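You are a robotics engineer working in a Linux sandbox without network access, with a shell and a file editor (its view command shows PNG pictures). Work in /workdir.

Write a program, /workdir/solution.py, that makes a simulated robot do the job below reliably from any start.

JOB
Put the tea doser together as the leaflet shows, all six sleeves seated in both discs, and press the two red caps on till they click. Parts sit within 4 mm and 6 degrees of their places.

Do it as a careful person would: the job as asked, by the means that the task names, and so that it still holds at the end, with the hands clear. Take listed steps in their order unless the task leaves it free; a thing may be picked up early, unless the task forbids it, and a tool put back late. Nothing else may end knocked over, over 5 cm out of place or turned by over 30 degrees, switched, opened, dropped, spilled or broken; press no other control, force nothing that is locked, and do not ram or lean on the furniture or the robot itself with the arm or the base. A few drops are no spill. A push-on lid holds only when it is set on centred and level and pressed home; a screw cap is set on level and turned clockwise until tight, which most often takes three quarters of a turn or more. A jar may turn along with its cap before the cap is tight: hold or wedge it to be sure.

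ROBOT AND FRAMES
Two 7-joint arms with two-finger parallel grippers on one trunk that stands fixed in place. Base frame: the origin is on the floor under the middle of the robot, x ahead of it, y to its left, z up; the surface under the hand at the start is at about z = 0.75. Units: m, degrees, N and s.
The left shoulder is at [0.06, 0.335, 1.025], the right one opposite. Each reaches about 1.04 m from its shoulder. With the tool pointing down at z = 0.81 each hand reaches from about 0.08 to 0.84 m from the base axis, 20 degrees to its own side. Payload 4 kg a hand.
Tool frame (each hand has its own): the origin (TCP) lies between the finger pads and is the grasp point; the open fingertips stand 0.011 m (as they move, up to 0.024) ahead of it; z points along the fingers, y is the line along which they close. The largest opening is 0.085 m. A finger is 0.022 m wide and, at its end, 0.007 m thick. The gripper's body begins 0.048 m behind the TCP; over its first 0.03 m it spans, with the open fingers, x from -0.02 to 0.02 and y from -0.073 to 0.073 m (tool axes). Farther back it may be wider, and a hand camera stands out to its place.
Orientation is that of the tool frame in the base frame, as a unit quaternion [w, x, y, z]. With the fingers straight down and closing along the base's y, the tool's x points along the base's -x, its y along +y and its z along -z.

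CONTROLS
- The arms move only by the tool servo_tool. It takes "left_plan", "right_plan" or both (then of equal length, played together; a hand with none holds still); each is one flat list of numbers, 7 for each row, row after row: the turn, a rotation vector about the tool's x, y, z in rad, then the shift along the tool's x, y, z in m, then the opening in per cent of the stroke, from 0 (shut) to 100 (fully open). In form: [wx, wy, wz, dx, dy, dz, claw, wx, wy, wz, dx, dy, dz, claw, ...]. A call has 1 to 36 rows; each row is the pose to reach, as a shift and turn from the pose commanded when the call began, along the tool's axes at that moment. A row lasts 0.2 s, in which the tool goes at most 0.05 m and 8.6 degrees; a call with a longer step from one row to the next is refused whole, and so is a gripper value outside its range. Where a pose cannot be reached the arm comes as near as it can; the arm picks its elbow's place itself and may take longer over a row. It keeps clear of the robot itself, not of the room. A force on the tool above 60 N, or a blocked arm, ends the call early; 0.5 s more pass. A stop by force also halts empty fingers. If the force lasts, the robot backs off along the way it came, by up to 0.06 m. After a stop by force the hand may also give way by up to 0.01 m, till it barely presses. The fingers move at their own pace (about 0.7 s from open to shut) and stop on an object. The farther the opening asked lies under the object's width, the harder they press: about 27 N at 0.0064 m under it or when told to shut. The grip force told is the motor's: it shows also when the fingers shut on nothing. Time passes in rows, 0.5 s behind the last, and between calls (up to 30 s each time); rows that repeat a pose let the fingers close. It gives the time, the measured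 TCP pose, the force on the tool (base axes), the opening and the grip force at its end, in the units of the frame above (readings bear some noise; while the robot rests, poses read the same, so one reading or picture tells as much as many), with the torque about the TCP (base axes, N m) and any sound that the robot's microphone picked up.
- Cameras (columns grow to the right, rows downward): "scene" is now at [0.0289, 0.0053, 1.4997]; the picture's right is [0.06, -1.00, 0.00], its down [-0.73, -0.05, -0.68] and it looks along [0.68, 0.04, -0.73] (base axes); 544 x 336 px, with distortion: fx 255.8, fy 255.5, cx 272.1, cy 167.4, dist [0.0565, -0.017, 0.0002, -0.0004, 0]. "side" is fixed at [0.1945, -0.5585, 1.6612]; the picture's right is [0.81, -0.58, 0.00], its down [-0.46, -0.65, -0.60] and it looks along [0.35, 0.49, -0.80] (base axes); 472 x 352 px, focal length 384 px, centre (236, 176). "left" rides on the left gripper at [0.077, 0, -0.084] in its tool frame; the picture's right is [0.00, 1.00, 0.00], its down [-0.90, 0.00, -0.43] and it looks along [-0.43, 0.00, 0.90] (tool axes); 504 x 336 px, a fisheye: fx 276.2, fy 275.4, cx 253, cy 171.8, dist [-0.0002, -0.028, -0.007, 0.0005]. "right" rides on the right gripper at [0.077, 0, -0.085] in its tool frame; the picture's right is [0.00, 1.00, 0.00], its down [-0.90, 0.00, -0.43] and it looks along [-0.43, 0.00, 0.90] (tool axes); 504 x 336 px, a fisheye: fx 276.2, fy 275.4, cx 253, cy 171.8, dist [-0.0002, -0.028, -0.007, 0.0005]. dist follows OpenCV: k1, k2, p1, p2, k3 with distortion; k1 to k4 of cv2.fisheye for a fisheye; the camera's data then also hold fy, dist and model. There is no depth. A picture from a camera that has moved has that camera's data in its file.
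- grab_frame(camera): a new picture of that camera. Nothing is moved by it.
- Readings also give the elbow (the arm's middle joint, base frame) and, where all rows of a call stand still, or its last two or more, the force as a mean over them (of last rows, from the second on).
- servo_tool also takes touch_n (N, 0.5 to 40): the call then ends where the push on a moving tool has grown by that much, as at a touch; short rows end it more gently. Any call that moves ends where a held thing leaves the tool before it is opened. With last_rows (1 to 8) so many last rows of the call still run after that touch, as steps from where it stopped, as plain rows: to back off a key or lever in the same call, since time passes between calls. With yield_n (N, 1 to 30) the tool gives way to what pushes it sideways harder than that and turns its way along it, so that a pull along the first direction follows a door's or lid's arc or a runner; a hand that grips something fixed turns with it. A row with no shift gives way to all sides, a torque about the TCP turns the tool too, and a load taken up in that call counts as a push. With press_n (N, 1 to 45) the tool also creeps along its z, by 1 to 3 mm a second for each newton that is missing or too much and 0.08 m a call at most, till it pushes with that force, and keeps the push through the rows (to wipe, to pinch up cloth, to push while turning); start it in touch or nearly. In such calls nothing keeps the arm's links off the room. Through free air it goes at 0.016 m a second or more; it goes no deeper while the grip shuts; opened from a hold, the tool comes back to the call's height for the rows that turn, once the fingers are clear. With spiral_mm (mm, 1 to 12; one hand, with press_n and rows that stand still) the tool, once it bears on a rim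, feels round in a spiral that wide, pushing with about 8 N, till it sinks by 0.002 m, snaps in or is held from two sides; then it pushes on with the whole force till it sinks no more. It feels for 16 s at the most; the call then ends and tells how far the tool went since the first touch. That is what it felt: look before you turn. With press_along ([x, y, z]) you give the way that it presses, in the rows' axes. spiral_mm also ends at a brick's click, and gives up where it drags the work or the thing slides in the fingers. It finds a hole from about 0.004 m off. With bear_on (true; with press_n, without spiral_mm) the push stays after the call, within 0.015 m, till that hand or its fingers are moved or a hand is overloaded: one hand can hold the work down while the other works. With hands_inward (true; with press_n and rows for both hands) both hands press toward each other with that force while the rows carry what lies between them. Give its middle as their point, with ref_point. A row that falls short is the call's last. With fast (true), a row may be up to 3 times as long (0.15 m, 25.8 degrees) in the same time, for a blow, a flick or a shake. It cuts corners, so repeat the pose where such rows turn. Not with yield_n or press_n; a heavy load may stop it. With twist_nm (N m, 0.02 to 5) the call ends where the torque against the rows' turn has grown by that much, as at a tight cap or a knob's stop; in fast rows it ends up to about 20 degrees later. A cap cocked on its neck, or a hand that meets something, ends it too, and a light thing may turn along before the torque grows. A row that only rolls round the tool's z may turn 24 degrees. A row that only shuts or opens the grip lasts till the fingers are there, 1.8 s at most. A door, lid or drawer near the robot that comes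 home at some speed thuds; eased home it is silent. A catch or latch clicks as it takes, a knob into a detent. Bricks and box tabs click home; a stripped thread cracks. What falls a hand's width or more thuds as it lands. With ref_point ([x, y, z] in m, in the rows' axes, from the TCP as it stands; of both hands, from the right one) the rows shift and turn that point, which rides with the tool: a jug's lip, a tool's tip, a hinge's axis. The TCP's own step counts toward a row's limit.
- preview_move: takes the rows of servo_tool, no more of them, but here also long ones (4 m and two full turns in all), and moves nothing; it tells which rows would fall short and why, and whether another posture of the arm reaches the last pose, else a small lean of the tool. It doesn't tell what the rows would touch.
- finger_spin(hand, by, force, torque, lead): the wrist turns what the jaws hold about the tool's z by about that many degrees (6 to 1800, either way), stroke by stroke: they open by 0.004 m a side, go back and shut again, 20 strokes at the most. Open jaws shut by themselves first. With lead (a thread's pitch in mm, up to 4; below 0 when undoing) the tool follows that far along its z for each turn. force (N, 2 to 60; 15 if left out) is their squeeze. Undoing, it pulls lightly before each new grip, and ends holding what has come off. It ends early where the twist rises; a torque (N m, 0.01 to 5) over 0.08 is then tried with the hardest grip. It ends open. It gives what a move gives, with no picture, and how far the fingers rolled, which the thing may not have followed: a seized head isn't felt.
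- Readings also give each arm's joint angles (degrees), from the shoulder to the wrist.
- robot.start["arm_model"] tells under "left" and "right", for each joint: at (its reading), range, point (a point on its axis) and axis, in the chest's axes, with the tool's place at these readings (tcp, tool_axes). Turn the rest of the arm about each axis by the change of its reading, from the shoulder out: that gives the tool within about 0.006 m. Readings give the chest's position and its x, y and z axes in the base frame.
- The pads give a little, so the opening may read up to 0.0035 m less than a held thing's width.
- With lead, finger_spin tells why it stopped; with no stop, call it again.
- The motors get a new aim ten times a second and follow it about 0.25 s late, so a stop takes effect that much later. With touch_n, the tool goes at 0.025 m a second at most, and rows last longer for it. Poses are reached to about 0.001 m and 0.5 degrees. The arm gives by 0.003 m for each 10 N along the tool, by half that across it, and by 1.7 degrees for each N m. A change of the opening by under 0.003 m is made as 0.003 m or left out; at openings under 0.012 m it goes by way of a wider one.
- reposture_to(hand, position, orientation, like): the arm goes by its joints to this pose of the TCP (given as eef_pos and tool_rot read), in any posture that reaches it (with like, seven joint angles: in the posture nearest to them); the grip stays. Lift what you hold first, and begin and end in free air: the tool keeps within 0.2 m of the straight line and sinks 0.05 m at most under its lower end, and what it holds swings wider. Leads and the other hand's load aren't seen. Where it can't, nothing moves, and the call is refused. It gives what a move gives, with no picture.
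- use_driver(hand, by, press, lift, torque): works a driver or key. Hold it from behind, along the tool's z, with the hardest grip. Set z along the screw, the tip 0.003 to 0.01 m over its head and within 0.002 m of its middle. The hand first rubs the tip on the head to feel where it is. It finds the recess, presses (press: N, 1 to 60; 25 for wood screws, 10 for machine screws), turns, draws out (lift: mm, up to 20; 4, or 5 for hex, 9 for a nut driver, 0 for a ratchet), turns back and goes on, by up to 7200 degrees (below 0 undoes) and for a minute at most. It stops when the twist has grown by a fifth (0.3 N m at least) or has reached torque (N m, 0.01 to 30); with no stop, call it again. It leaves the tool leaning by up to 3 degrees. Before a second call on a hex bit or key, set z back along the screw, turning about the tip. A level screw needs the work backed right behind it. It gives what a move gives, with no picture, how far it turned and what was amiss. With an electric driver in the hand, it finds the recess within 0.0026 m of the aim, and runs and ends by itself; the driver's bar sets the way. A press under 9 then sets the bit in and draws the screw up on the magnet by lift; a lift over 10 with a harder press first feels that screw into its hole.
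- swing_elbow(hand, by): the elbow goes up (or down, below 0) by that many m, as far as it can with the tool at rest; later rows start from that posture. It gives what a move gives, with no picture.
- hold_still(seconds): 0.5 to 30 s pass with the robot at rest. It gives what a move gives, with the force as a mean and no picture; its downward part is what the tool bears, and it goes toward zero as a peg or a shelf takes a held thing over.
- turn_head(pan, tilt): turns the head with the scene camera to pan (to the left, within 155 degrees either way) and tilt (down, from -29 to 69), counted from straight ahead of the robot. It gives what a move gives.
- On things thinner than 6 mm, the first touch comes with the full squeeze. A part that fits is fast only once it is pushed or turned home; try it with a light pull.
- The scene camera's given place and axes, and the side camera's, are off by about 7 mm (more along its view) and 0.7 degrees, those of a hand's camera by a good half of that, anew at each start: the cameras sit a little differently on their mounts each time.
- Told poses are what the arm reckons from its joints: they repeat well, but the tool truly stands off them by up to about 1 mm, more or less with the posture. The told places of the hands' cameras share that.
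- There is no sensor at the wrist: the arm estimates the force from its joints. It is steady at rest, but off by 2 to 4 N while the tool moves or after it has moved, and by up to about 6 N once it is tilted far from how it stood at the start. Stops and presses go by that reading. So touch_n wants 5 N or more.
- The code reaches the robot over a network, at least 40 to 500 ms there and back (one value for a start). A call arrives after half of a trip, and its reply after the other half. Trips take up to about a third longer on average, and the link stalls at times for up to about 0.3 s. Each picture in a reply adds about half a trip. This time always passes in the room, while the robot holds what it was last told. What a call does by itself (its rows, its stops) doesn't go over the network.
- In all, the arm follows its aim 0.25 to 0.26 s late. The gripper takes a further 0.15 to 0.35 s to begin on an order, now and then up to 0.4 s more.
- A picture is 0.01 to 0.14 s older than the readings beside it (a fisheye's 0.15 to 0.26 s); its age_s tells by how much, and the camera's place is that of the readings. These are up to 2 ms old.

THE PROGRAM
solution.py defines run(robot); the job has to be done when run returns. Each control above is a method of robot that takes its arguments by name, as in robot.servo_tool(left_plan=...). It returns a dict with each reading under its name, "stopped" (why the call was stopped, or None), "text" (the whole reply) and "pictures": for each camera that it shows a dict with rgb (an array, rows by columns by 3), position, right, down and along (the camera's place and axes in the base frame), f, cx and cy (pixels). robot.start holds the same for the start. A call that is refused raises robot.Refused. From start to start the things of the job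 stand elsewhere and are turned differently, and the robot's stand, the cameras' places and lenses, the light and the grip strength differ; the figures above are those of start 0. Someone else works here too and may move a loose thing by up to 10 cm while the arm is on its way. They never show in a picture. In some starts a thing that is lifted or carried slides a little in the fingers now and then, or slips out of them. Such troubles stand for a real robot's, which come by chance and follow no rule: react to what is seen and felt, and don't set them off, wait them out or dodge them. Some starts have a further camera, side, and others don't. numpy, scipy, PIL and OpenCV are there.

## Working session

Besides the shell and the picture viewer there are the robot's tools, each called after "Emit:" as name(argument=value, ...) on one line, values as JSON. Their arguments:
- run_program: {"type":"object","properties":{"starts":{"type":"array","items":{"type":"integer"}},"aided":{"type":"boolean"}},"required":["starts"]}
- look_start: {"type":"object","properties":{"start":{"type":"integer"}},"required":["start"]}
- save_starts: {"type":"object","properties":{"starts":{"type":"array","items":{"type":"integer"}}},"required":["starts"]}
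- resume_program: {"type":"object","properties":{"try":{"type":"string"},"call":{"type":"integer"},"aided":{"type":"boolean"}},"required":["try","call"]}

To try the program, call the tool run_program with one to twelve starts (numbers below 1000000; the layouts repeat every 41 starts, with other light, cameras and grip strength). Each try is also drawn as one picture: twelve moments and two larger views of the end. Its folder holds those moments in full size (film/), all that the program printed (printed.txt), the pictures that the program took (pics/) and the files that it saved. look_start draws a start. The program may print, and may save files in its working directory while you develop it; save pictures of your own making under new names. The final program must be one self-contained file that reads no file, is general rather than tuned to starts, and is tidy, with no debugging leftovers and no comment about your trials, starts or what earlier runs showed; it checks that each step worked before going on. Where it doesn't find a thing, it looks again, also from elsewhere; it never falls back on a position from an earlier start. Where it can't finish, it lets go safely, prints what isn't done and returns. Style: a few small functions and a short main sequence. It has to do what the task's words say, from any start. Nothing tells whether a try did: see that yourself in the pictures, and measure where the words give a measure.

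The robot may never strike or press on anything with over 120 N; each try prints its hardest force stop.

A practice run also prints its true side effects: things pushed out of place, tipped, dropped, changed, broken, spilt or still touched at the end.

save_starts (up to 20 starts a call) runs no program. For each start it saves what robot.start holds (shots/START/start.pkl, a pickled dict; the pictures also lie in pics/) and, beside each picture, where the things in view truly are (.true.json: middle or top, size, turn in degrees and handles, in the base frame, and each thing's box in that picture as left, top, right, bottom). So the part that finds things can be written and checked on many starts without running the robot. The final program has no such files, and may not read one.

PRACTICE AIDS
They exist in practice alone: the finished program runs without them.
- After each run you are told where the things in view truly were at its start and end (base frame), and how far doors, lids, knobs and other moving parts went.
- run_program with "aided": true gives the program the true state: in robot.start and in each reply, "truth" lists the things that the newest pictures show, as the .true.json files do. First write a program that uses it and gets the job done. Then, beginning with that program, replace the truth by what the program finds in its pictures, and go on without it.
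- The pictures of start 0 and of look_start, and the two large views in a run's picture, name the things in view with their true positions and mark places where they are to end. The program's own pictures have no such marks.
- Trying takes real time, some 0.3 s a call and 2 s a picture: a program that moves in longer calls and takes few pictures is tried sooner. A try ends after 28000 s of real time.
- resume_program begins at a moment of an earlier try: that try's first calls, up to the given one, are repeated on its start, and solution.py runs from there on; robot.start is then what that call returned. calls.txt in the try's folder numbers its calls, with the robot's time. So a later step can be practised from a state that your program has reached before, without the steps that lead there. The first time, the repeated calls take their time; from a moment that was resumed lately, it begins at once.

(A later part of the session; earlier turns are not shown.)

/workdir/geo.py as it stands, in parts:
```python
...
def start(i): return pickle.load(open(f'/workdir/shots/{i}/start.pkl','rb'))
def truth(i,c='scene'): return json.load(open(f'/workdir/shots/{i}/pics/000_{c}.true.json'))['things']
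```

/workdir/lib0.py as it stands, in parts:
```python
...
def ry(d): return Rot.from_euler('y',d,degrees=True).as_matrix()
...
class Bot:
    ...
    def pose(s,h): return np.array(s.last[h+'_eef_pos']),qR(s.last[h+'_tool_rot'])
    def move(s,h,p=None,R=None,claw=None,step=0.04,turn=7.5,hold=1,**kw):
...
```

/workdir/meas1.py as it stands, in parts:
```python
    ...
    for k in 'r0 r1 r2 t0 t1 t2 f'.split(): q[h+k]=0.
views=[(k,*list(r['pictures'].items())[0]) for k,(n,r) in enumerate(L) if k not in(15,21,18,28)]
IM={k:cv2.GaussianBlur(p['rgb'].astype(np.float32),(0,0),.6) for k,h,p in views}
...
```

View /workdir/tmp/a.png

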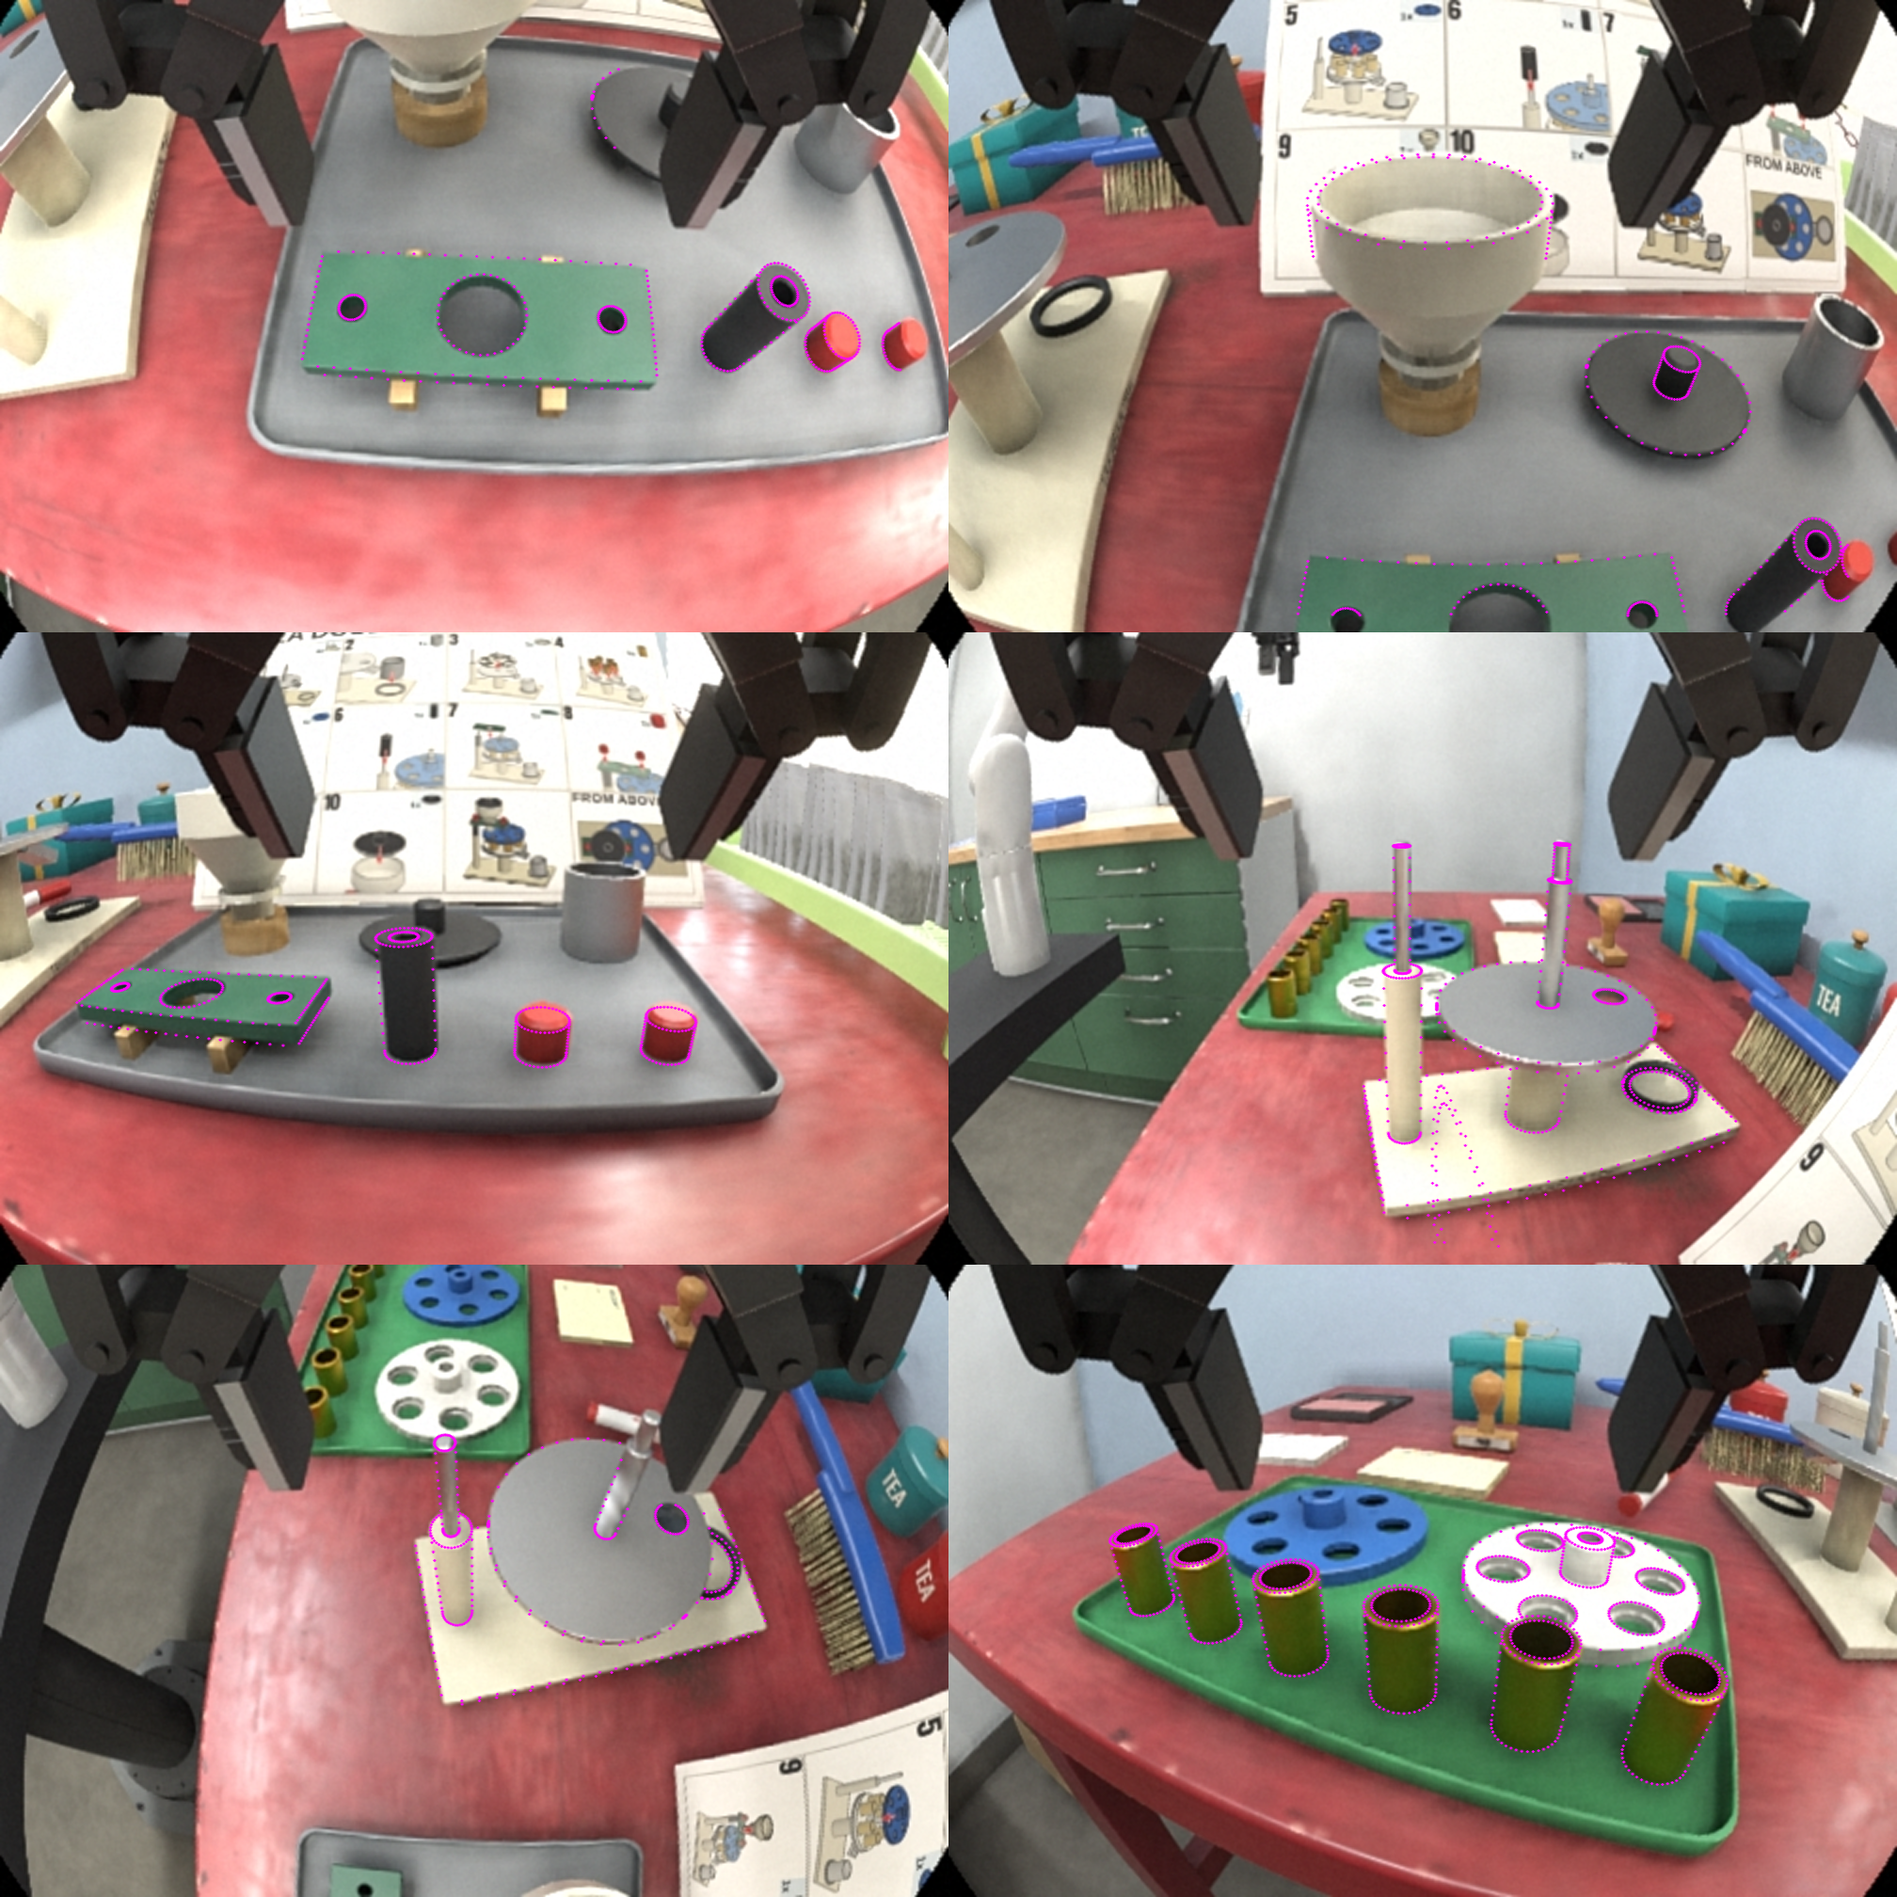

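```bash
cd /workdir
cat > feas.py <<'E'
from geo import *
from scipy.spatial.transform import Rotation as Rot
def rz(d): return Rot.from_euler('z',d,degrees=True).as_matrix()
def att(az,t): return rz(az)@Rot.from_euler('y',-t,degrees=True).as_matrix()@np.diag([1,-1,-1.])
def tip(w): return np.sqrt(57.15**2-(w/2-5.45)**2)-32.5
def boxes(w):
    t=tip(w);y=w/2
    B=[(-11,11,y,y+7,t-20,t),(-11,11,y,y+13,t-38,t-20),(-14,14,y,y+31,t-58,t-36),(-20,20,min(y,8),y+14,-68,t-38),(-14,14,0,min(74,y+54),-95,t-56),(-20,20,0,44,-100,-62),(-38,38,0,43,-150,-92),(-46,46,0,46,-350,-140),(60,100,0,20,-110,-74),(0,80,0,48,-200,-150)]
    return np.array(B,float)
def cloud(drums):
    P=[]
    for x,y,r,z0,z1 in drums:
        if r<=13:
            P+=[(x,y,z,r) for z in np.arange(z1-r,z0,-5)]
        a=np.linspace(0,2*np.pi,max(8,int(r)),endpoint=False)
        for z in ((z1,) if r<=13 else (z0,z1)): P+=[(x+r*np.cos(b),y+r*np.sin(b),z,0) for b in a]
    return np.array(P)
def clear(C,p,R,w,floor):
    Q=(C[:,:3]-p)@R;Q[:,1]=abs(Q[:,1]);B=boxes(w)
    d=np.maximum(B[:,0::2]-Q[:,None],Q[:,None]-B[:,1::2])
    c=(np.linalg.norm(d.clip(0),axis=2)+d.max(2).clip(None,0)-C[:,3:]).min()
    z=(p[2]+B[1:,0]*R[2,0]+B[1:,5]*R[2,2]).min()-floor
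    return min(c,z)
hexa=[(42*np.cos(k*np.pi/3),42*np.sin(k*np.pi/3)) for k in range(6)]
S=[(0,0,64,88,94),(0,0,6,94,168),(0,0,4,168,187),(-84,0,10,10,122),(-84,0,4,122,187),(60,0,14,60,88)]
cup=[(0,0,62,94,104),(0,0,13,104,124)]
sl=[(x,y,13,99,139) for x,y in hexa]
cov=[(0,0,62,134,144),(0,0,13,144,162)]
steps={'beaker':('right',(102,0,11+38),46,S),'cup':('left',(0,0,94+29),26,S)}
for k in range(6): steps[f's{k}']=('left',(*hexa[k],99+40),26,S+cup+sl[:k]+sl[k+1:])
steps.update(cover=('left',(0,0,134+29),26,S),spacer=('right',(-84,0,122+42),20,S+cov),bridge=('right',(-42,0,175),42,S+cov),
 cap0=('right',(0,0,176+19),20,S+[(-84,0,10,176,193)]),cap1=('right',(-84,0,176+19),20,S+[(0,0,10,176,193)]),hopper=('right',(-42,0,146+88),79,S),lid=('right',(-42,0,240+29),18,S))
AZ=np.arange(-180,180,5);TI=np.arange(10,66,5)
CL={}
for n,(h,c,w,obs) in steps.items():
    C=cloud(obs);CL[n]=np.array([[clear(C,np.array(c)-att(a,t)[:,2]*(tip(w)-12),att(a,t),w+5,11) for t in TI] for a in AZ])
    if n=='bridge': CL[n][(AZ%180)!=0]=-9
def need(n,o,yaw,maxt=55,hand=None):
    h,c,w,obs=steps[n];h=hand or h;c=o+rz(yaw)@c;sh=np.array([60,335 if h=='left' else -335,1025])
    a=np.radians(AZ+yaw)[:,None];t=np.radians(TI)[None]
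    z=np.stack([np.sin(t)*np.cos(a),np.sin(t)*np.sin(a),-np.cos(t)+0*a],-1)
    D=np.linalg.norm(c+[0,0,15]-z*(309.5+tip(w)-12)-sh,axis=-1)
    D[(CL[n]<2.2)|(TI>maxt)]=999;i=np.unravel_index(D.argmin(),D.shape)
    return D[i],(AZ[i[0]]+yaw+180)%360-180,TI[i[1]]
if __name__=='__main__':
    for n in('beaker','cup','s0','s1','s3','spacer'):
        print(n)
        for j in range(0,len(TI),2): print('%2d'%TI[j],''.join('#' if v<0 else str(min(9,int(v))) for v in CL[n][:,j]))
    print('        ',' '.join('%6s'%n for n in steps))
    for i in range(30):
        t=truth(i)[0];yaw=t['yaw'];o=np.array([*t['centre'][:2],.75])*1000-rz(yaw)@[15,0,0]
        print('%2d %4d '%(i,yaw),' '.join('%6d'%need(n,o,yaw)[0] for n in steps))
E
python3 feas.py
```

```text
beaker
10 9999998742########################01210########################247899999
20 999999999740#################################################04799999999
30 9999999998530###############################################035899999999
40 99999999986321#############################################1236899999999
50 999999999754210###########################################01245799999999
60 999999997653210###########################################01235679999999
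cup
10 ########################################################################
20 ########################################################################
30 222222212222222222222222###1222222222222222221###22222222222222221222222
40 222222222222222222222222#########################22222222222222222222222
50 555555555555555555555552#########################25555555555555555555555
60 999999999999999999999952#########################25999999999999999999999
s0
10 33456666554332###############135554434455531###############2334556666543
20 3334666544434440###################131###################044434445666433
30 33456653222121241#######################################1421212223566543
40 32244542001#0#02320###################################02320#0#1002454422
50 312345320#0####01120#################################02110####0#02354321
60 323555310#######################################################01355532
s1
10 34455666654333456666554332###############135554443455531###############2
20 4344456664333334666544433430###################131###################034
30 21222356654333456654212212231#######################################1321
40 1#0112454432222356431#100002330###################################03321#
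50 ###012354321221355420######01120#################################02110##
60 ###012355443223455310###################################################
s3
10 54455531#####################135554333455531#####################1355544
20 41#################################131#################################1
30 ########################################################################
40 ##################0###################################0#################
50 #################011#################################110################
60 ########################################################################
spacer
10 555555555555555555555555555555555555555555555555555555555555555555555555
20 665555556665555555565555556665555556665555556665555556555555556665555556
30 777777777776555545555677777777777777777777777777777655554555567777777777
40 888888888885355554455556788888888888888888888888765555445555358888888888
50 88888888730#2565555445556788888888888888888888876555445555652#0378888888
60 0###########2587655555555567888888888888888887655555555567852###########
         beaker    cup     s0     s1     s2     s3     s4     s5  cover spacer bridge   cap0   cap1 hopper    lid
 0   11     734    440    594    439    365    516    521    623    406    353    424    436    362    418    427
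 1 -162     374    330    308    391    578    536    373    294    338    549    539    479    555    534    539
 2   -4     847    607    710    556    513    635    577    668    496    478    581    551    484    534    539
 3  -91     418    445    548    664    635    499    406    475    451    512    647    472    516    511    516
 4   -5     718    551    702    525    464    628    576    697    485    345    437    423    354    408    417
 5 -156     342    489    512    587    734    621    524    450    495    532    494    457    538    515    520
 6  176     378    548    513    591    762    772    596    515    553    552    545    482    557    537    541
 7 -173     365    468    439    521    711    675    510    432    473    544    528    472    549    528    533
 8  -92     325    408    530    624    577    470    366    443    414    419    556    380    424    421    429
 9   -2     738    525    675    497    437    603    548    669    457    365    459    442    374    426    435
10    0     790    613    770    595    530    690    653    775    557    407    475    490    415    470    477
11  -89     397    337    435    559    545    388    298    359    345    523    613    468    521    511    516
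12  169     361    365    328    403    540    588    441    350    372    495    567    441    499    487    493
13  -91     359    359    467    581    554    415    321    395    367    480    581    428    479    471    477
14  -90     433    485    594    701    662    541    444    523    490    505    665    473    511    509    514
15  178     372    470    435    513    682    695    521    437    476    539    546    472    544    525    530
16  -89     496    477    567    695    677    524    438    490    483    587    723    547    591    585    589
17  -93     445    444    531    664    653    491    406    453    450    556    667    508    557    549    553
18  137     411    487    448    479    568    705    640    521    493    475    644    445    481    480    487
19  166     403    397    359    433    549    618    486    396    404    534    611    479    536    524    529
20  -85     403    459    589    669    608    525    411    485    465    454    637    427    461    461    468
21  -83     485    517    642    727    669    581    471    545    523    516    717    494    522    524    529
22  -87     444    495    614    708    658    556    452    528    500    497    677    470    504    503    509
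23 -174     407    417    383    462    639    644    467    384    424    574    578    507    580    560    564
24    4     724    460    618    444    377    538    509    626    405    349    439    429    358    412    421
25  -12     785    567    637    501    472    559    501    572    423    434    581    496    441    486    492
26  -89     482    466    559    684    665    515    427    483    472    574    709    535    578    573    576
27  -92     424    492    599    708    673    547    452    526    497    501    656    467    507    504    509
28  -93     274    365    493    582    532    431    322    399    373    388    504    341    389    385    395
29  155     261    451    413    486    620    671    524    434    457    396    473    344    402    392    402
```

```bash
cd /workdir
cat > ex3.py <<'E'
FL=np.diag([1.,-1,-1])
def att(a,t): return rz(a)@ry(-t)@FL
def quat(R):
    q=Rot.from_matrix(R).as_quat(); return [float(q[3]),*map(float,q[:3])]
def run(robot):
    b=Bot(robot)
    like={'left':[4,17,-31,76,9,70,-35],'right':[-4,17,-31,76,9,70,-35]}
    like={'left':[0,30,-30,80,20,60,-20],'right':[0,30,30,80,-20,60,20]}
    for h in('left','right'): print(h,robot.start[h+'_joint angles'])
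    for h,y,lk in(('left',0.22,[4,17,-31,76,9,70,-35]),('right',-0.22,[-4,17,-31,76,9,70,-35])):
        b.last=robot.reposture_to(hand=h,position=[0.58,y,1.08],orientation=quat(att(0,25)),like=lk)
        print(h,b.last['time'],b.last[h+'_joint angles'],b.last[h+'_elbow'],b.last[h+'_eef_pos'],b.last['stopped'])
    def shot(h,n):
        r=robot.grab_frame(camera=h); r.update({k:v for k,v in b.last.items() if k.startswith(h)}); b.log.append((n,r)); pickle.dump(b.log,open('log.pkl','wb'))
        return r['truth']
    shot('left','over');T=shot('right','over')
    T={t['name']:t for t in robot.start['truth']}
    for h,n,sg in(('left','cover disc',-1),('right','hopper bridge',1)):
        c=np.array(T[n]['centre'])
        for a,t,d in((0,25,.2),(60*sg,25,.12),(90*sg,40,.12),(30*sg,50,.1),(-45*sg,25,.12),(0,10,.12),(0,35,.07)):
            R=att(a,t); b.move(h,c-R[:,2]*d+[0,0,.03],R,hold=3); print(b.last[h+'_joint angles']); shot(h,'cal')
        if h=='left':
            p,R=b.pose(h)
            for d in([.0003,0,0],)*4+([-.0003,0,0],)*4+([0,.0003,0],)*4+([0,-.0003,0],)*4:
                b.last=robot.servo_tool(left_plan=[0,0,0,*map(float,R.T@d),100]*2); print(d,((b.pose(h)[0]-p)*1000).round(1),b.last['left_force'])
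            for cl in(60,30,0,100):
                b.last=robot.servo_tool(left_plan=[0,0,0,0,0,0,cl]*3); print(cl,b.last['left_opening'],b.last['left_grasp_force'],b.last['time']); shot(h,'fingers')
            b.move(h,[.45,.45,1.05],att(0,25))
    h='right'
    def stand():
        t=[t for t in shot(h,'stand') if t['name']=='doser stand'][0]; print(t)
        return np.array([*t['centre'][:2],.75])-rz(t['yaw'])@[.015,0,0],t['yaw']
    b.move(h,[.55,-.1,1.05],att(20,30)); o,yaw=stand()
    R=att(yaw+90,45) if abs(yaw+90)<45 else att(40,45)
    b.move(h,o+[0,0,.12]-R[:,2]*.17,R); o,yaw=stand()
    b.move(h,o+[0,0,.12]-R[:,2]*.10,R); o,yaw=stand()
    b.move(h,o+[0,0,.118]-R[:,2]*.012,R,claw=40,step=.02)
    b.move(h,claw=0,hold=4); print(robot.hold_still(seconds=1)['right_force'])
    p,R=b.pose(h)
    for dz in(.004,.008,.014):
        b.move(h,p+[0,0,dz],R,step=.002,hold=4); print([t for t in shot(h,'lift') if t['name']=='doser stand'])
    b.move(h,p+[-.07,0,.014],R,step=.005,hold=4); print([t for t in shot(h,'lift') if t['name']=='doser stand'])
    b.move(h,p+[-.07,0,0],R,step=.002,hold=4)
    b.move(h,claw=50,hold=3); b.move(h,b.pose(h)[0]-R[:,2]*.12,R); o,yaw=stand()
E
cat lib0.py ex3.py > solution.py
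```

```text
(no output)
```

Emit:
run_program(starts=[3], aided=true)

```text
start 3: the program ran to its end; ended at 131 s after 78 calls; force stops 0; side effects: none; picture: runs/005_start3/film.png
truly, at the start (base frame, m): doser stand middle [0.69, 0.0, 0.844], turned -91.0 degrees; cup disc middle [0.679, 0.223, 0.769], turned -75.0 degrees; cover disc middle [0.679, 0.377, 0.768], turned -75.0 degrees; dosing sleeve middle [0.575, 0.422, 0.774], turned -90.0 degrees; dosing sleeve middle [0.575, 0.373, 0.774], turned -90.0 degrees; dosing sleeve middle [0.575, 0.324, 0.774], turned -90.0 degrees; dosing sleeve middle [0.575, 0.275, 0.774], turned -90.0 degrees; dosing sleeve middle [0.575, 0.226, 0.774], turned -90.0 degrees; dosing sleeve middle [0.575, 0.177, 0.774], turned -90.0 degrees; spacer middle [0.604, -0.363, 0.777], turned -90.0 degrees; hopper bridge middle [0.603, -0.27, 0.77], turned -90.0 degrees; hopper middle [0.713, -0.246, 0.803], turned -90.0 degrees; hopper lid middle [0.714, -0.356, 0.768], turned -90.0 degrees; catch beaker middle [0.715, -0.454, 0.778], turned -90.0 degrees; retaining cap middle [0.605, -0.413, 0.762], turned -90.0 degrees; retaining cap middle [0.605, -0.463, 0.762], turned -90.0 degrees
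truly, at the end (base frame, m): doser stand middle [0.621, 0.0, 0.844], turned -91.0 degrees; cup disc middle [0.679, 0.223, 0.769], turned -75.0 degrees; cover disc middle [0.679, 0.377, 0.768], turned -75.0 degrees; dosing sleeve middle [0.575, 0.422, 0.774], turned -90.0 degrees; dosing sleeve middle [0.575, 0.373, 0.774], turned -90.0 degrees; dosing sleeve middle [0.575, 0.324, 0.774], turned -90.0 degrees; dosing sleeve middle [0.575, 0.275, 0.774], turned -90.0 degrees; dosing sleeve middle [0.575, 0.226, 0.774], turned -90.0 degrees; dosing sleeve middle [0.575, 0.177, 0.774], turned -90.0 degrees; spacer middle [0.604, -0.363, 0.777], turned -90.0 degrees; hopper bridge middle [0.603, -0.27, 0.77], turned -90.0 degrees; hopper middle [0.713, -0.246, 0.803], turned -90.0 degrees; hopper lid middle [0.714, -0.356, 0.768], turned -90.0 degrees; catch beaker middle [0.715, -0.454, 0.778], turned -90.0 degrees; retaining cap middle [0.605, -0.413, 0.762], turned -90.0 degrees; retaining cap middle [0.605, -0.463, 0.762], turned -90.0 degrees
.0852 None []
[1.1, 28.7, -12.0, 126.4, -51.7, -14.6, 44.3]
right to [ 0.55 -0.1   1.05] err [-1.   0.5  0.2] [-0.1 -0.1 -0.1] F [-1.7, 1.7, -1.4] open 0.0852 None []
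{'name': 'doser stand', 'centre': [0.69, 0.0, 0.844], 'size': [0.24, 0.128, 0.187], 'yaw': -91.0, 'tilt': 0, 'foot_top_z': [0.75, 0.937]}
right to [0.5701 0.0171 0.9902] err [-0.7  0.2 -0.2] [0.1 0.2 0.3] F [0.7, 1.0, -0.1] open 0.0852 None []
{'name': 'doser stand', 'centre': [0.69, 0.0, 0.844], 'size': [0.24, 0.128, 0.187], 'yaw': -91.0, 'tilt': 0, 'foot_top_z': [0.75, 0.937]}
right to [0.6196 0.0162 0.9407] err [ 0.2 -0.3 -0.6] [-0.2 -0.2  0.2] F [-0.9, -0.5, -0.1] open 0.0852 None []
{'name': 'doser stand', 'centre': [0.69, 0.0, 0.844], 'size': [0.24, 0.128, 0.187], 'yaw': -91.0, 'tilt': 0, 'foot_top_z': [0.75, 0.937]}
right to [0.6818 0.0151 0.8765] err [-0.4  0.1  0.1] [-0.  -0.  -0.1] F [-2.1, 0.3, 0.7] open 0.034 None []
right to [0.6814 0.0152 0.8766] err [ 0.4 -0.4  0.4] [0. 0. 0.] F [-1.3, -0.5, 1.5] open 0.0121 None []
[-0.8, -0.6, 1.2]
right to [0.6818 0.0148 0.881 ] err [ 0.1  0.1 -4. ] [ 0.   0.1 -0. ] F [-2.4, 0.3, -10.4] open 0.0121 None []
[{'name': 'doser stand', 'centre': [0.69, 0.0, 0.844], 'size': [0.24, 0.128, 0.187], 'yaw': -91.0, 'tilt': 0, 'foot_top_z': [0.75, 0.937]}]
right to [0.6818 0.0148 0.885 ] err [ 0.3 -0.6 -7.8] [-0.1  0.7  0.1] F [-0.9, 1.1, -23.5] open 0.0121 None []
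[{'name': 'doser stand', 'centre': [0.69, -0.001, 0.844], 'size': [0.24, 0.128, 0.187], 'yaw': -90.0, 'tilt': 0, 'foot_top_z': [0.75, 0.938]}]
right to [0.6818 0.0148 0.891 ] err [-0.6  0.2 11.9] [0. 0. 0.] F [-1.5, 0.8, -24.4] open 0.0121 None []
[{'name': 'doser stand', 'centre': [0.689, 0.0, 0.869], 'size': [0.24, 0.128, 0.187], 'yaw': -91.0, 'tilt': 0, 'foot_top_z': [0.774, 0.964]}]
right to [0.6118 0.0148 0.891 ] err [-0.1  1.  -0.8] [ 0.2 -0.2  0.1] F [0.2, -0.1, -24.7] open 0.0121 None []
[{'name': 'doser stand', 'centre': [0.62, 0.0, 0.856], 'size': [0.24, 0.128, 0.187], 'yaw': -90.0, 'tilt': 1, 'foot_top_z': [0.761, 0.951]}]
right to [0.6118 0.0148 0.877 ] err [0.  0.2 0.6] [-0.1 -0.1 -0.3] F [-0.9, -0.1, -23.3] open 0.0121 None []
right to [0.6118 0.015  0.8776] err [ 0.7 -0.6 -1.3] [ 0.5 -0.5  0.1] F [-0.9, 1.1, -0.8] open 0.0423 None []
right to [0.5276 0.0161 0.9611] err [-0.3 -0.1  0.5] [-0.1  0.   0.2] F [-1.8, -0.7, 2.2] open 0.0423 None []
{'name': 'doser stand', 'centre': [0.621, 0.0, 0.844], 'size': [0.24, 0.128, 0.187], 'yaw': -91.0, 'tilt': 0, 'foot_top_z': [0.75, 0.937]}
```

```bash
cd /workdir; head -52 runs/005_start3/printed.txt | cut -c1-130; python3 - <<'E'
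from geo import *
L=pickle.load(open('runs/005_start3/log.pkl','rb'))
from PIL import Image
ims=[]
for k in (0,1,7,8,10,11,21,22,23):
    p=list(L[k][1]['pictures'].values())[0]
    im=p['rgb'].copy(); cv2.putText(im,str(k),(20,30),0,1,(255,255,0),2); ims.append(im)
Image.fromarray(np.vstack([np.hstack(ims[i:i+3]) for i in range(0,9,3)])).save('tmp/a.png')
E
```

```text
left [-3.7, 15.7, -37.8, 79.3, 9.6, 88.1, 146.8]
right [-44.2, 33.5, -83.7, 86.9, 33.4, 89.2, 141.1]
left 9.7 [-9.7, 16.6, -33.8, 89.0, 22.1, 55.0, -30.4] [0.1741, 0.356, 1.429] [0.5799, 0.22, 1.0796] None
right 19.2 [-10.6, 17.1, -35.3, 88.6, 22.8, 55.6, -30.8] [0.1768, -0.359, 1.4281] [0.5801, -0.2196, 1.0797] None
left to [0.5945 0.377  0.9793] err [-0.3  0.1  0.5] [0. 0. 0.] F [-1.6, -0.9, -0.1] open 0.0852 None []
[-30.9, 22.6, -33.0, 101.1, 19.1, 35.7, -10.6]
left to [0.6536 0.4209 0.9068] err [-0.1  0.2 -0.1] [-0.2 -0.1  0.1] F [-0.3, -2.8, -0.5] open 0.0852 None []
[-47.4, 56.0, -57.7, 73.2, 24.3, 60.0, 59.1]
left to [0.679  0.4541 0.8899] err [ 0.7 -0.4  0.2] [ 0.2  0.  -0.2] F [0.3, -0.7, 0.9] open 0.0852 None []
[-39.0, 76.7, -64.9, 30.9, 22.7, 96.7, 99.3]
left to [0.6127 0.4153 0.8623] err [ 0.2 -0.1 -0.4] [-0.2 -0.  -0. ] F [-2.2, -1.8, -0.8] open 0.0852 None []
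[-66.7, 57.8, -57.5, 113.7, 12.3, 1.1, 55.1]
left to [0.6431 0.3411 0.9068] err [-0.3  0.1  0.1] [0.4 0.  0.1] F [-1.6, -1.2, -0.2] open 0.0852 None []
[44.5, 47.5, 62.4, 91.9, -33.7, 45.1, -23.6]
left to [0.6582 0.377  0.9162] err [0.2 0.3 0.6] [-0.3  0.  -0.1] F [-0.5, -0.7, -1.3] open 0.0852 None []
[15.8, 42.1, 39.0, 77.6, -31.9, 60.6, 27.5]
left to [0.6388 0.377  0.8553] err [ 0.7 -0.3 -0.8] [0.1 0.1 0. ] F [-2.3, -0.8, -1.5] open 0.0852 None []
[-19.4, 35.8, -18.0, 112.9, -68.6, -6.4, 78.2]
[0.0003, 0, 0] [ 0.  -0.1  0.1] [-2.3, -0.9, -1.4]
[0.0003, 0, 0] [ 0.  -0.1  0.1] [-2.3, -0.7, -1.5]
[0.0003, 0, 0] [ 0.  -0.1  0.1] [-2.2, -0.8, -1.4]
[0.0003, 0, 0] [ 0.9 -0.2  0. ] [-0.8, -1.8, -1.7]
[-0.0003, 0, 0] [ 0.9 -0.2  0. ] [-0.8, -1.9, -1.6]
[-0.0003, 0, 0] [ 0.  -0.1  0.3] [0.1, -1.1, -1.4]
[-0.0003, 0, 0] [ 0.  -0.1  0.2] [0.0, -1.1, -1.2]
[-0.0003, 0, 0] [ 0.  -0.1  0.2] [0.0, -1.2, -1.4]
[0, 0.0003, 0] [ 0.  -0.1  0.2] [0.0, -1.1, -1.2]
[0, 0.0003, 0] [ 0.  -0.1  0.2] [0.0, -1.0, -1.4]
[0, 0.0003, 0] [-0.1  0.9 -0.1] [-1.3, -1.4, -1.3]
[0, 0.0003, 0] [-0.1  0.9 -0.1] [-1.4, -1.6, -1.2]
[0, -0.0003, 0] [-0.1  0.9 -0.1] [-1.3, -1.4, -1.2]
[0, -0.0003, 0] [-0.1  0.9 -0.1] [-1.3, -1.5, -1.2]
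[0, -0.0003, 0] [-0.2 -0.1  0.2] [-1.1, -1.1, 0.0]
[0, -0.0003, 0] [-0.2  0.   0.2] [-1.0, -1.1, -0.1]
60 0.0512 0.1 62.1
30 0.0252 0.0 64.3
0 0.0 27.7 66.5
100 0.0848 0.0 69.1
left to [0.45 0.45 1.05] err [-1.2  0.5 -0.4] [-0.2 -0.1  0.2] F [0.5, -1.6, 0.2] open 0.0848 None []
right to [ 0.5185 -0.27    0.9813] err [ 0.3 -0.1 -0.1] [ 0.3 -0.1  0.2] F [-1.0, 1.4, -0.9] open 0.0852 None []
[-17.6, 12.7, -32.7, 113.4, 22.4, 33.0, -29.3]
right to [ 0.5776 -0.3139  0.9088] err [ 0.4 -1.   0.1] [-0.1 -0.3 -0.2] F [-0.6, 0.8, 1.3] open 0.0852 None []
[-48.7, 47.9, -63.8, 96.4, 28.9, 46.0, 41.9]
right to [ 0.603  -0.3471  0.8919] err [-0.9  0.7 -0. ] [ 0.   0.1 -0.2] F [-1.3, 0.8, 0.4] open 0.0852 None []
[-50.5, 71.8, -75.8, 72.1, 28.4, 73.0, 80.6]
right to [ 0.5367 -0.3083  0.8643] err [ 0.6 -0.4  0.2] [-0.1 -0.   0.1] F [-0.4, 1.3, -0.5] open 0.0852 None []
[-55.2, 47.1, -50.5, 135.0, 13.1, -22.4, 42.6]
right to [ 0.5671 -0.2341  0.9088] err [-0.1  0.5 -0.5] [-0.2  0.2 -0.1] F [-1.2, -1.1, -1.2] open 0.0852 None []
[13.2, 31.7, -16.7, 98.4, -136.7, -51.5, 80.1]
right to [ 0.5822 -0.27    0.9182] err [ 0.  -0.2  0. ] [ 0.1 -0.4  0. ] F [-0.8, 0.0, 0.1] open 0.0852 None []
[-17.9, 35.3, -40.0, 92.4, -148.7, -52.5, 147.5]
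right to [ 0.5628 -0.27    0.8573] err [-0.3 -0.4  0.6] [ 0.   0.3 -0.1] F [-0.2, 0.9, -1.8] open 0.0852 None []
```

View /workdir/tmp/a.png

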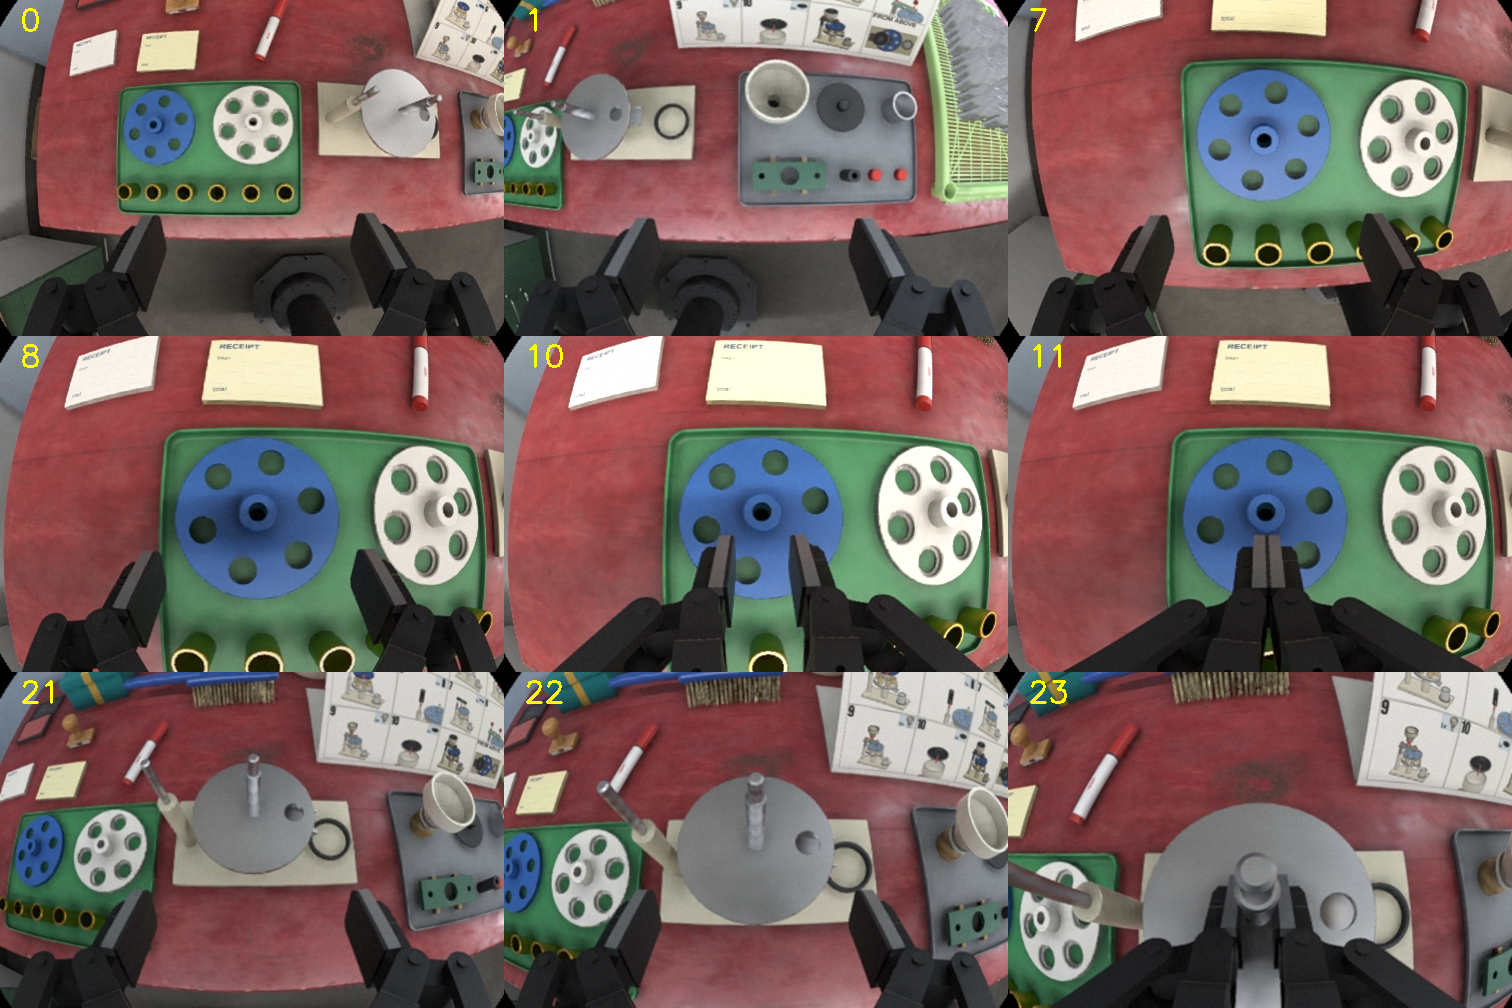

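```bash
cd /workdir
cat > ex4.py <<'E'
FL=np.diag([1.,-1,-1])
def att(a,t): return rz(a)@ry(-t)@FL
def quat(R):
    q=Rot.from_matrix(R).as_quat(); return [float(q[3]),*map(float,q[:3])]
def run(robot):
    b=Bot(robot); rng=np.random.default_rng(0)
    h='left'
    b.last=robot.reposture_to(hand=h,position=[0.62,.2,1.0],orientation=quat(att(-25,25)),like=[-10,17,-34,89,22,55,-30])
    R=att(-25,25); cmd=np.array([.62,.2,1.0])
    def step(d,n=1,hold=1,**kw):
        nonlocal cmd
        rows=[[0,0,0,*map(float,R.T@d*min(k,n)/n),100] for k in range(1,n+1+hold)]
        b.last=robot.servo_tool(left_plan=sum(rows,[]),**kw); cmd=cmd+d
        return (b.pose(h)[0]-cmd)*1000
    print(step(np.zeros(3)).round(1))
    for size,n,hold in((.02,1,0),(.02,1,4),(.003,1,0),(.003,1,4),(.001,1,0),(.001,1,4),(.005,10,0)):
        E=[]
        for k in range(5):
            d=rng.normal(size=3); d*=size/np.linalg.norm(d)
            E+=[step(d,n,hold),step(-d,n,hold)]
        print(size,n,hold,'mean',np.mean(E,0).round(2),'sd',np.std(E,0).round(2),'max',np.abs(E).max(0).round(1))
    print('descent',[step(np.array([0,0,-.0005]),1,0).round(1).tolist() for k in range(14)])
    print('descent2',[step(np.array([0,0,-.002]),1,0).round(1).tolist() for k in range(10)])
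    print('wait',[(np.array(robot.hold_still(seconds=2)['left_eef_pos'])*1000-cmd*1000).round(1).tolist() for k in range(3)])
    print('touch',[step(np.array([0,0,-.004]),8,0,touch_n=6).round(1).tolist() for k in range(5)])
    print(b.last['text'])
E
cat lib0.py ex4.py > solution.py
```

```text
(no output)
```

Emit:
run_program(starts=[3])

```text
start 3: the program ran to its end; ended at 156 s after 104 calls; force stops 0; side effects: none; picture: runs/006_start3/film.png
truly, at the start (base frame, m): doser stand middle [0.69, 0.0, 0.844], turned -91.0 degrees; cup disc middle [0.679, 0.223, 0.769], turned -75.0 degrees; cover disc middle [0.679, 0.377, 0.768], turned -75.0 degrees; dosing sleeve middle [0.575, 0.422, 0.774], turned -90.0 degrees; dosing sleeve middle [0.575, 0.373, 0.774], turned -90.0 degrees; dosing sleeve middle [0.575, 0.324, 0.774], turned -90.0 degrees; dosing sleeve middle [0.575, 0.275, 0.774], turned -90.0 degrees; dosing sleeve middle [0.575, 0.226, 0.774], turned -90.0 degrees; dosing sleeve middle [0.575, 0.177, 0.774], turned -90.0 degrees; spacer middle [0.604, -0.363, 0.777], turned -90.0 degrees; hopper bridge middle [0.603, -0.27, 0.77], turned -90.0 degrees; hopper middle [0.713, -0.246, 0.803], turned -90.0 degrees; hopper lid middle [0.714, -0.356, 0.768], turned -90.0 degrees; catch beaker middle [0.715, -0.454, 0.778], turned -90.0 degrees; retaining cap middle [0.605, -0.413, 0.762], turned -90.0 degrees; retaining cap middle [0.605, -0.463, 0.762], turned -90.0 degrees
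truly, at the end (base frame, m): doser stand middle [0.69, 0.0, 0.844], turned -91.0 degrees; cup disc middle [0.679, 0.223, 0.769], turned -75.0 degrees; cover disc middle [0.679, 0.377, 0.768], turned -75.0 degrees; dosing sleeve middle [0.575, 0.422, 0.774], turned -90.0 degrees; dosing sleeve middle [0.575, 0.373, 0.774], turned -90.0 degrees; dosing sleeve middle [0.575, 0.324, 0.774], turned -90.0 degrees; dosing sleeve middle [0.575, 0.275, 0.774], turned -90.0 degrees; dosing sleeve middle [0.575, 0.226, 0.774], turned -90.0 degrees; dosing sleeve middle [0.575, 0.177, 0.774], turned -90.0 degrees; spacer middle [0.604, -0.363, 0.777], turned -90.0 degrees; hopper bridge middle [0.603, -0.27, 0.77], turned -90.0 degrees; hopper middle [0.713, -0.246, 0.803], turned -90.0 degrees; hopper lid middle [0.714, -0.356, 0.768], turned -90.0 degrees; catch beaker middle [0.715, -0.454, 0.778], turned -90.0 degrees; retaining cap middle [0.605, -0.413, 0.762], turned -90.0 degrees; retaining cap middle [0.605, -0.463, 0.762], turned -90.0 degrees
[ 0.1 -0.2 -0.1]
0.02 1 0 mean [-0.14 -0.05  0.01] sd [0.2  0.22 0.26] max [0.5 0.5 0.5]
0.02 1 4 mean [ 0.09  0.05 -0.08] sd [0.32 0.21 0.13] max [0.7 0.5 0.3]
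0.003 1 0 mean [0.01 0.02 0.05] sd [0.19 0.36 0.19] max [0.4 0.8 0.5]
0.003 1 4 mean [0.08 0.06 0.02] sd [0.29 0.25 0.2 ] max [0.5 0.5 0.4]
0.001 1 0 mean [-0.04 -0.05 -0.12] sd [0.3  0.29 0.28] max [0.5 0.5 0.6]
0.001 1 4 mean [ 0.13  0.15 -0.12] sd [0.42 0.21 0.31] max [0.6 0.4 0.5]
0.005 10 0 mean [ 0.03 -0.06 -0.05] sd [0.25 0.27 0.38] max [0.4 0.4 0.6]
descent [[-0.1, -0.4, 0.3], [-0.1, -0.2, -0.3], [0.0, -0.3, 0.3], [0.0, -0.2, -0.1], [0.1, -0.2, 0.5], [-0.3, -0.1, -0.2], [-0.2, -0.1, -0.1], [-0.1, -0.3, -0.1], [0.0, -0.3, -0.7], [-0.1, -0.3, -0.3], [-0.1, -0.1, -0.6], [-0.2, -0.1, -0.2], [0.9, -0.1, -0.7], [0.8, 0.0, -0.1]]
descent2 [[0.7, -0.4, -0.1], [0.6, -0.4, -0.3], [0.9, -0.3, -0.5], [0.8, -0.4, -0.3], [0.5, -0.4, -0.5], [0.6, -0.3, -0.6], [0.8, -0.5, -0.7], [0.9, -0.4, 0.1], [0.8, -0.4, -0.3], [0.8, 0.0, -0.7]]
wait [[0.8, -0.1, -0.6], [0.8, -0.1, -0.6], [0.8, -0.1, -0.6]]
touch [[0.6, -0.3, 0.3], [0.7, -0.1, 0.1], [0.6, -0.2, -0.6], [0.6, -0.4, -0.6], [0.4, -0.6, 0.5]]
time: 156.0
left_eef_pos: [0.6204, 0.1994, 0.9535]
left_tool_rot: [0.046, 0.953, -0.213, 0.21]
left_force: [0.1, -1.4, -0.3]
left_ft_torque: [0.22, 0.12, 0.42]
left_opening: 0.0852
left_grasp_force: 0.1
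left_joint angles: [-21.7, 34.9, -49.2, 95.3, 36.2, 39.1, -15.2]
left_elbow: [0.277, 0.4241, 1.373]
right_eef_pos: [0.4567, -0.2952, 1.0684]
right_tool_rot: [0.0, 0.001, 1.0, -0.001]
right_force: [-2.7, -0.2, -2.0]
right_ft_torque: [0.13, -0.34, 0.09]
right_opening: 0.0852
right_grasp_force: 0.1
right_joint angles: [-44.2, 33.5, -83.7, 86.9, 33.4, 89.2, 141.1]
right_elbow: [0.2151, -0.4961, 1.3787]
left joints allow a turn about the tool's z of: [210.0, -240.0]
chest position: [-0.0, 0.0, 1.0246]
chest axes: [[1.0, 0.0, 0.0], [0.0, 1.0, 0.0], [0.0, 0.0, 1.0]]
head pan, tilt: [-0.5, 42.7]
```

```bash
cd /workdir; head -14 runs/006_start3/printed.txt
```

```text
[ 0.1 -0.2 -0.1]
0.02 1 0 mean [-0.14 -0.05  0.01] sd [0.2  0.22 0.26] max [0.5 0.5 0.5]
0.02 1 4 mean [ 0.09  0.05 -0.08] sd [0.32 0.21 0.13] max [0.7 0.5 0.3]
0.003 1 0 mean [0.01 0.02 0.05] sd [0.19 0.36 0.19] max [0.4 0.8 0.5]
0.003 1 4 mean [0.08 0.06 0.02] sd [0.29 0.25 0.2 ] max [0.5 0.5 0.4]
0.001 1 0 mean [-0.04 -0.05 -0.12] sd [0.3  0.29 0.28] max [0.5 0.5 0.6]
0.001 1 4 mean [ 0.13  0.15 -0.12] sd [0.42 0.21 0.31] max [0.6 0.4 0.5]
0.005 10 0 mean [ 0.03 -0.06 -0.05] sd [0.25 0.27 0.38] max [0.4 0.4 0.6]
descent [[-0.1, -0.4, 0.3], [-0.1, -0.2, -0.3], [0.0, -0.3, 0.3], [0.0, -0.2, -0.1], [0.1, -0.2, 0.5], [-0.3, -0.1, -0.2], [-0.2, -0.1, -0.1], [-0.1, -0.3, -0.1], [0.0, -0.3, -0.7], [-0.1, -0.3, -0.3], [-0.1, -0.1, -0.6], [-0.2, -0.1, -0.2], [0.9, -0.1, -0.7], [0.8, 0.0, -0.1]]
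descent2 [[0.7, -0.4, -0.1], [0.6, -0.4, -0.3], [0.9, -0.3, -0.5], [0.8, -0.4, -0.3], [0.5, -0.4, -0.5], [0.6, -0.3, -0.6], [0.8, -0.5, -0.7], [0.9, -0.4, 0.1], [0.8, -0.4, -0.3], [0.8, 0.0, -0.7]]
wait [[0.8, -0.1, -0.6], [0.8, -0.1, -0.6], [0.8, -0.1, -0.6]]
touch [[0.6, -0.3, 0.3], [0.7, -0.1, 0.1], [0.6, -0.2, -0.6], [0.6, -0.4, -0.6], [0.4, -0.6, 0.5]]
time: 156.0
left_eef_pos: [0.6204, 0.1994, 0.9535]
```

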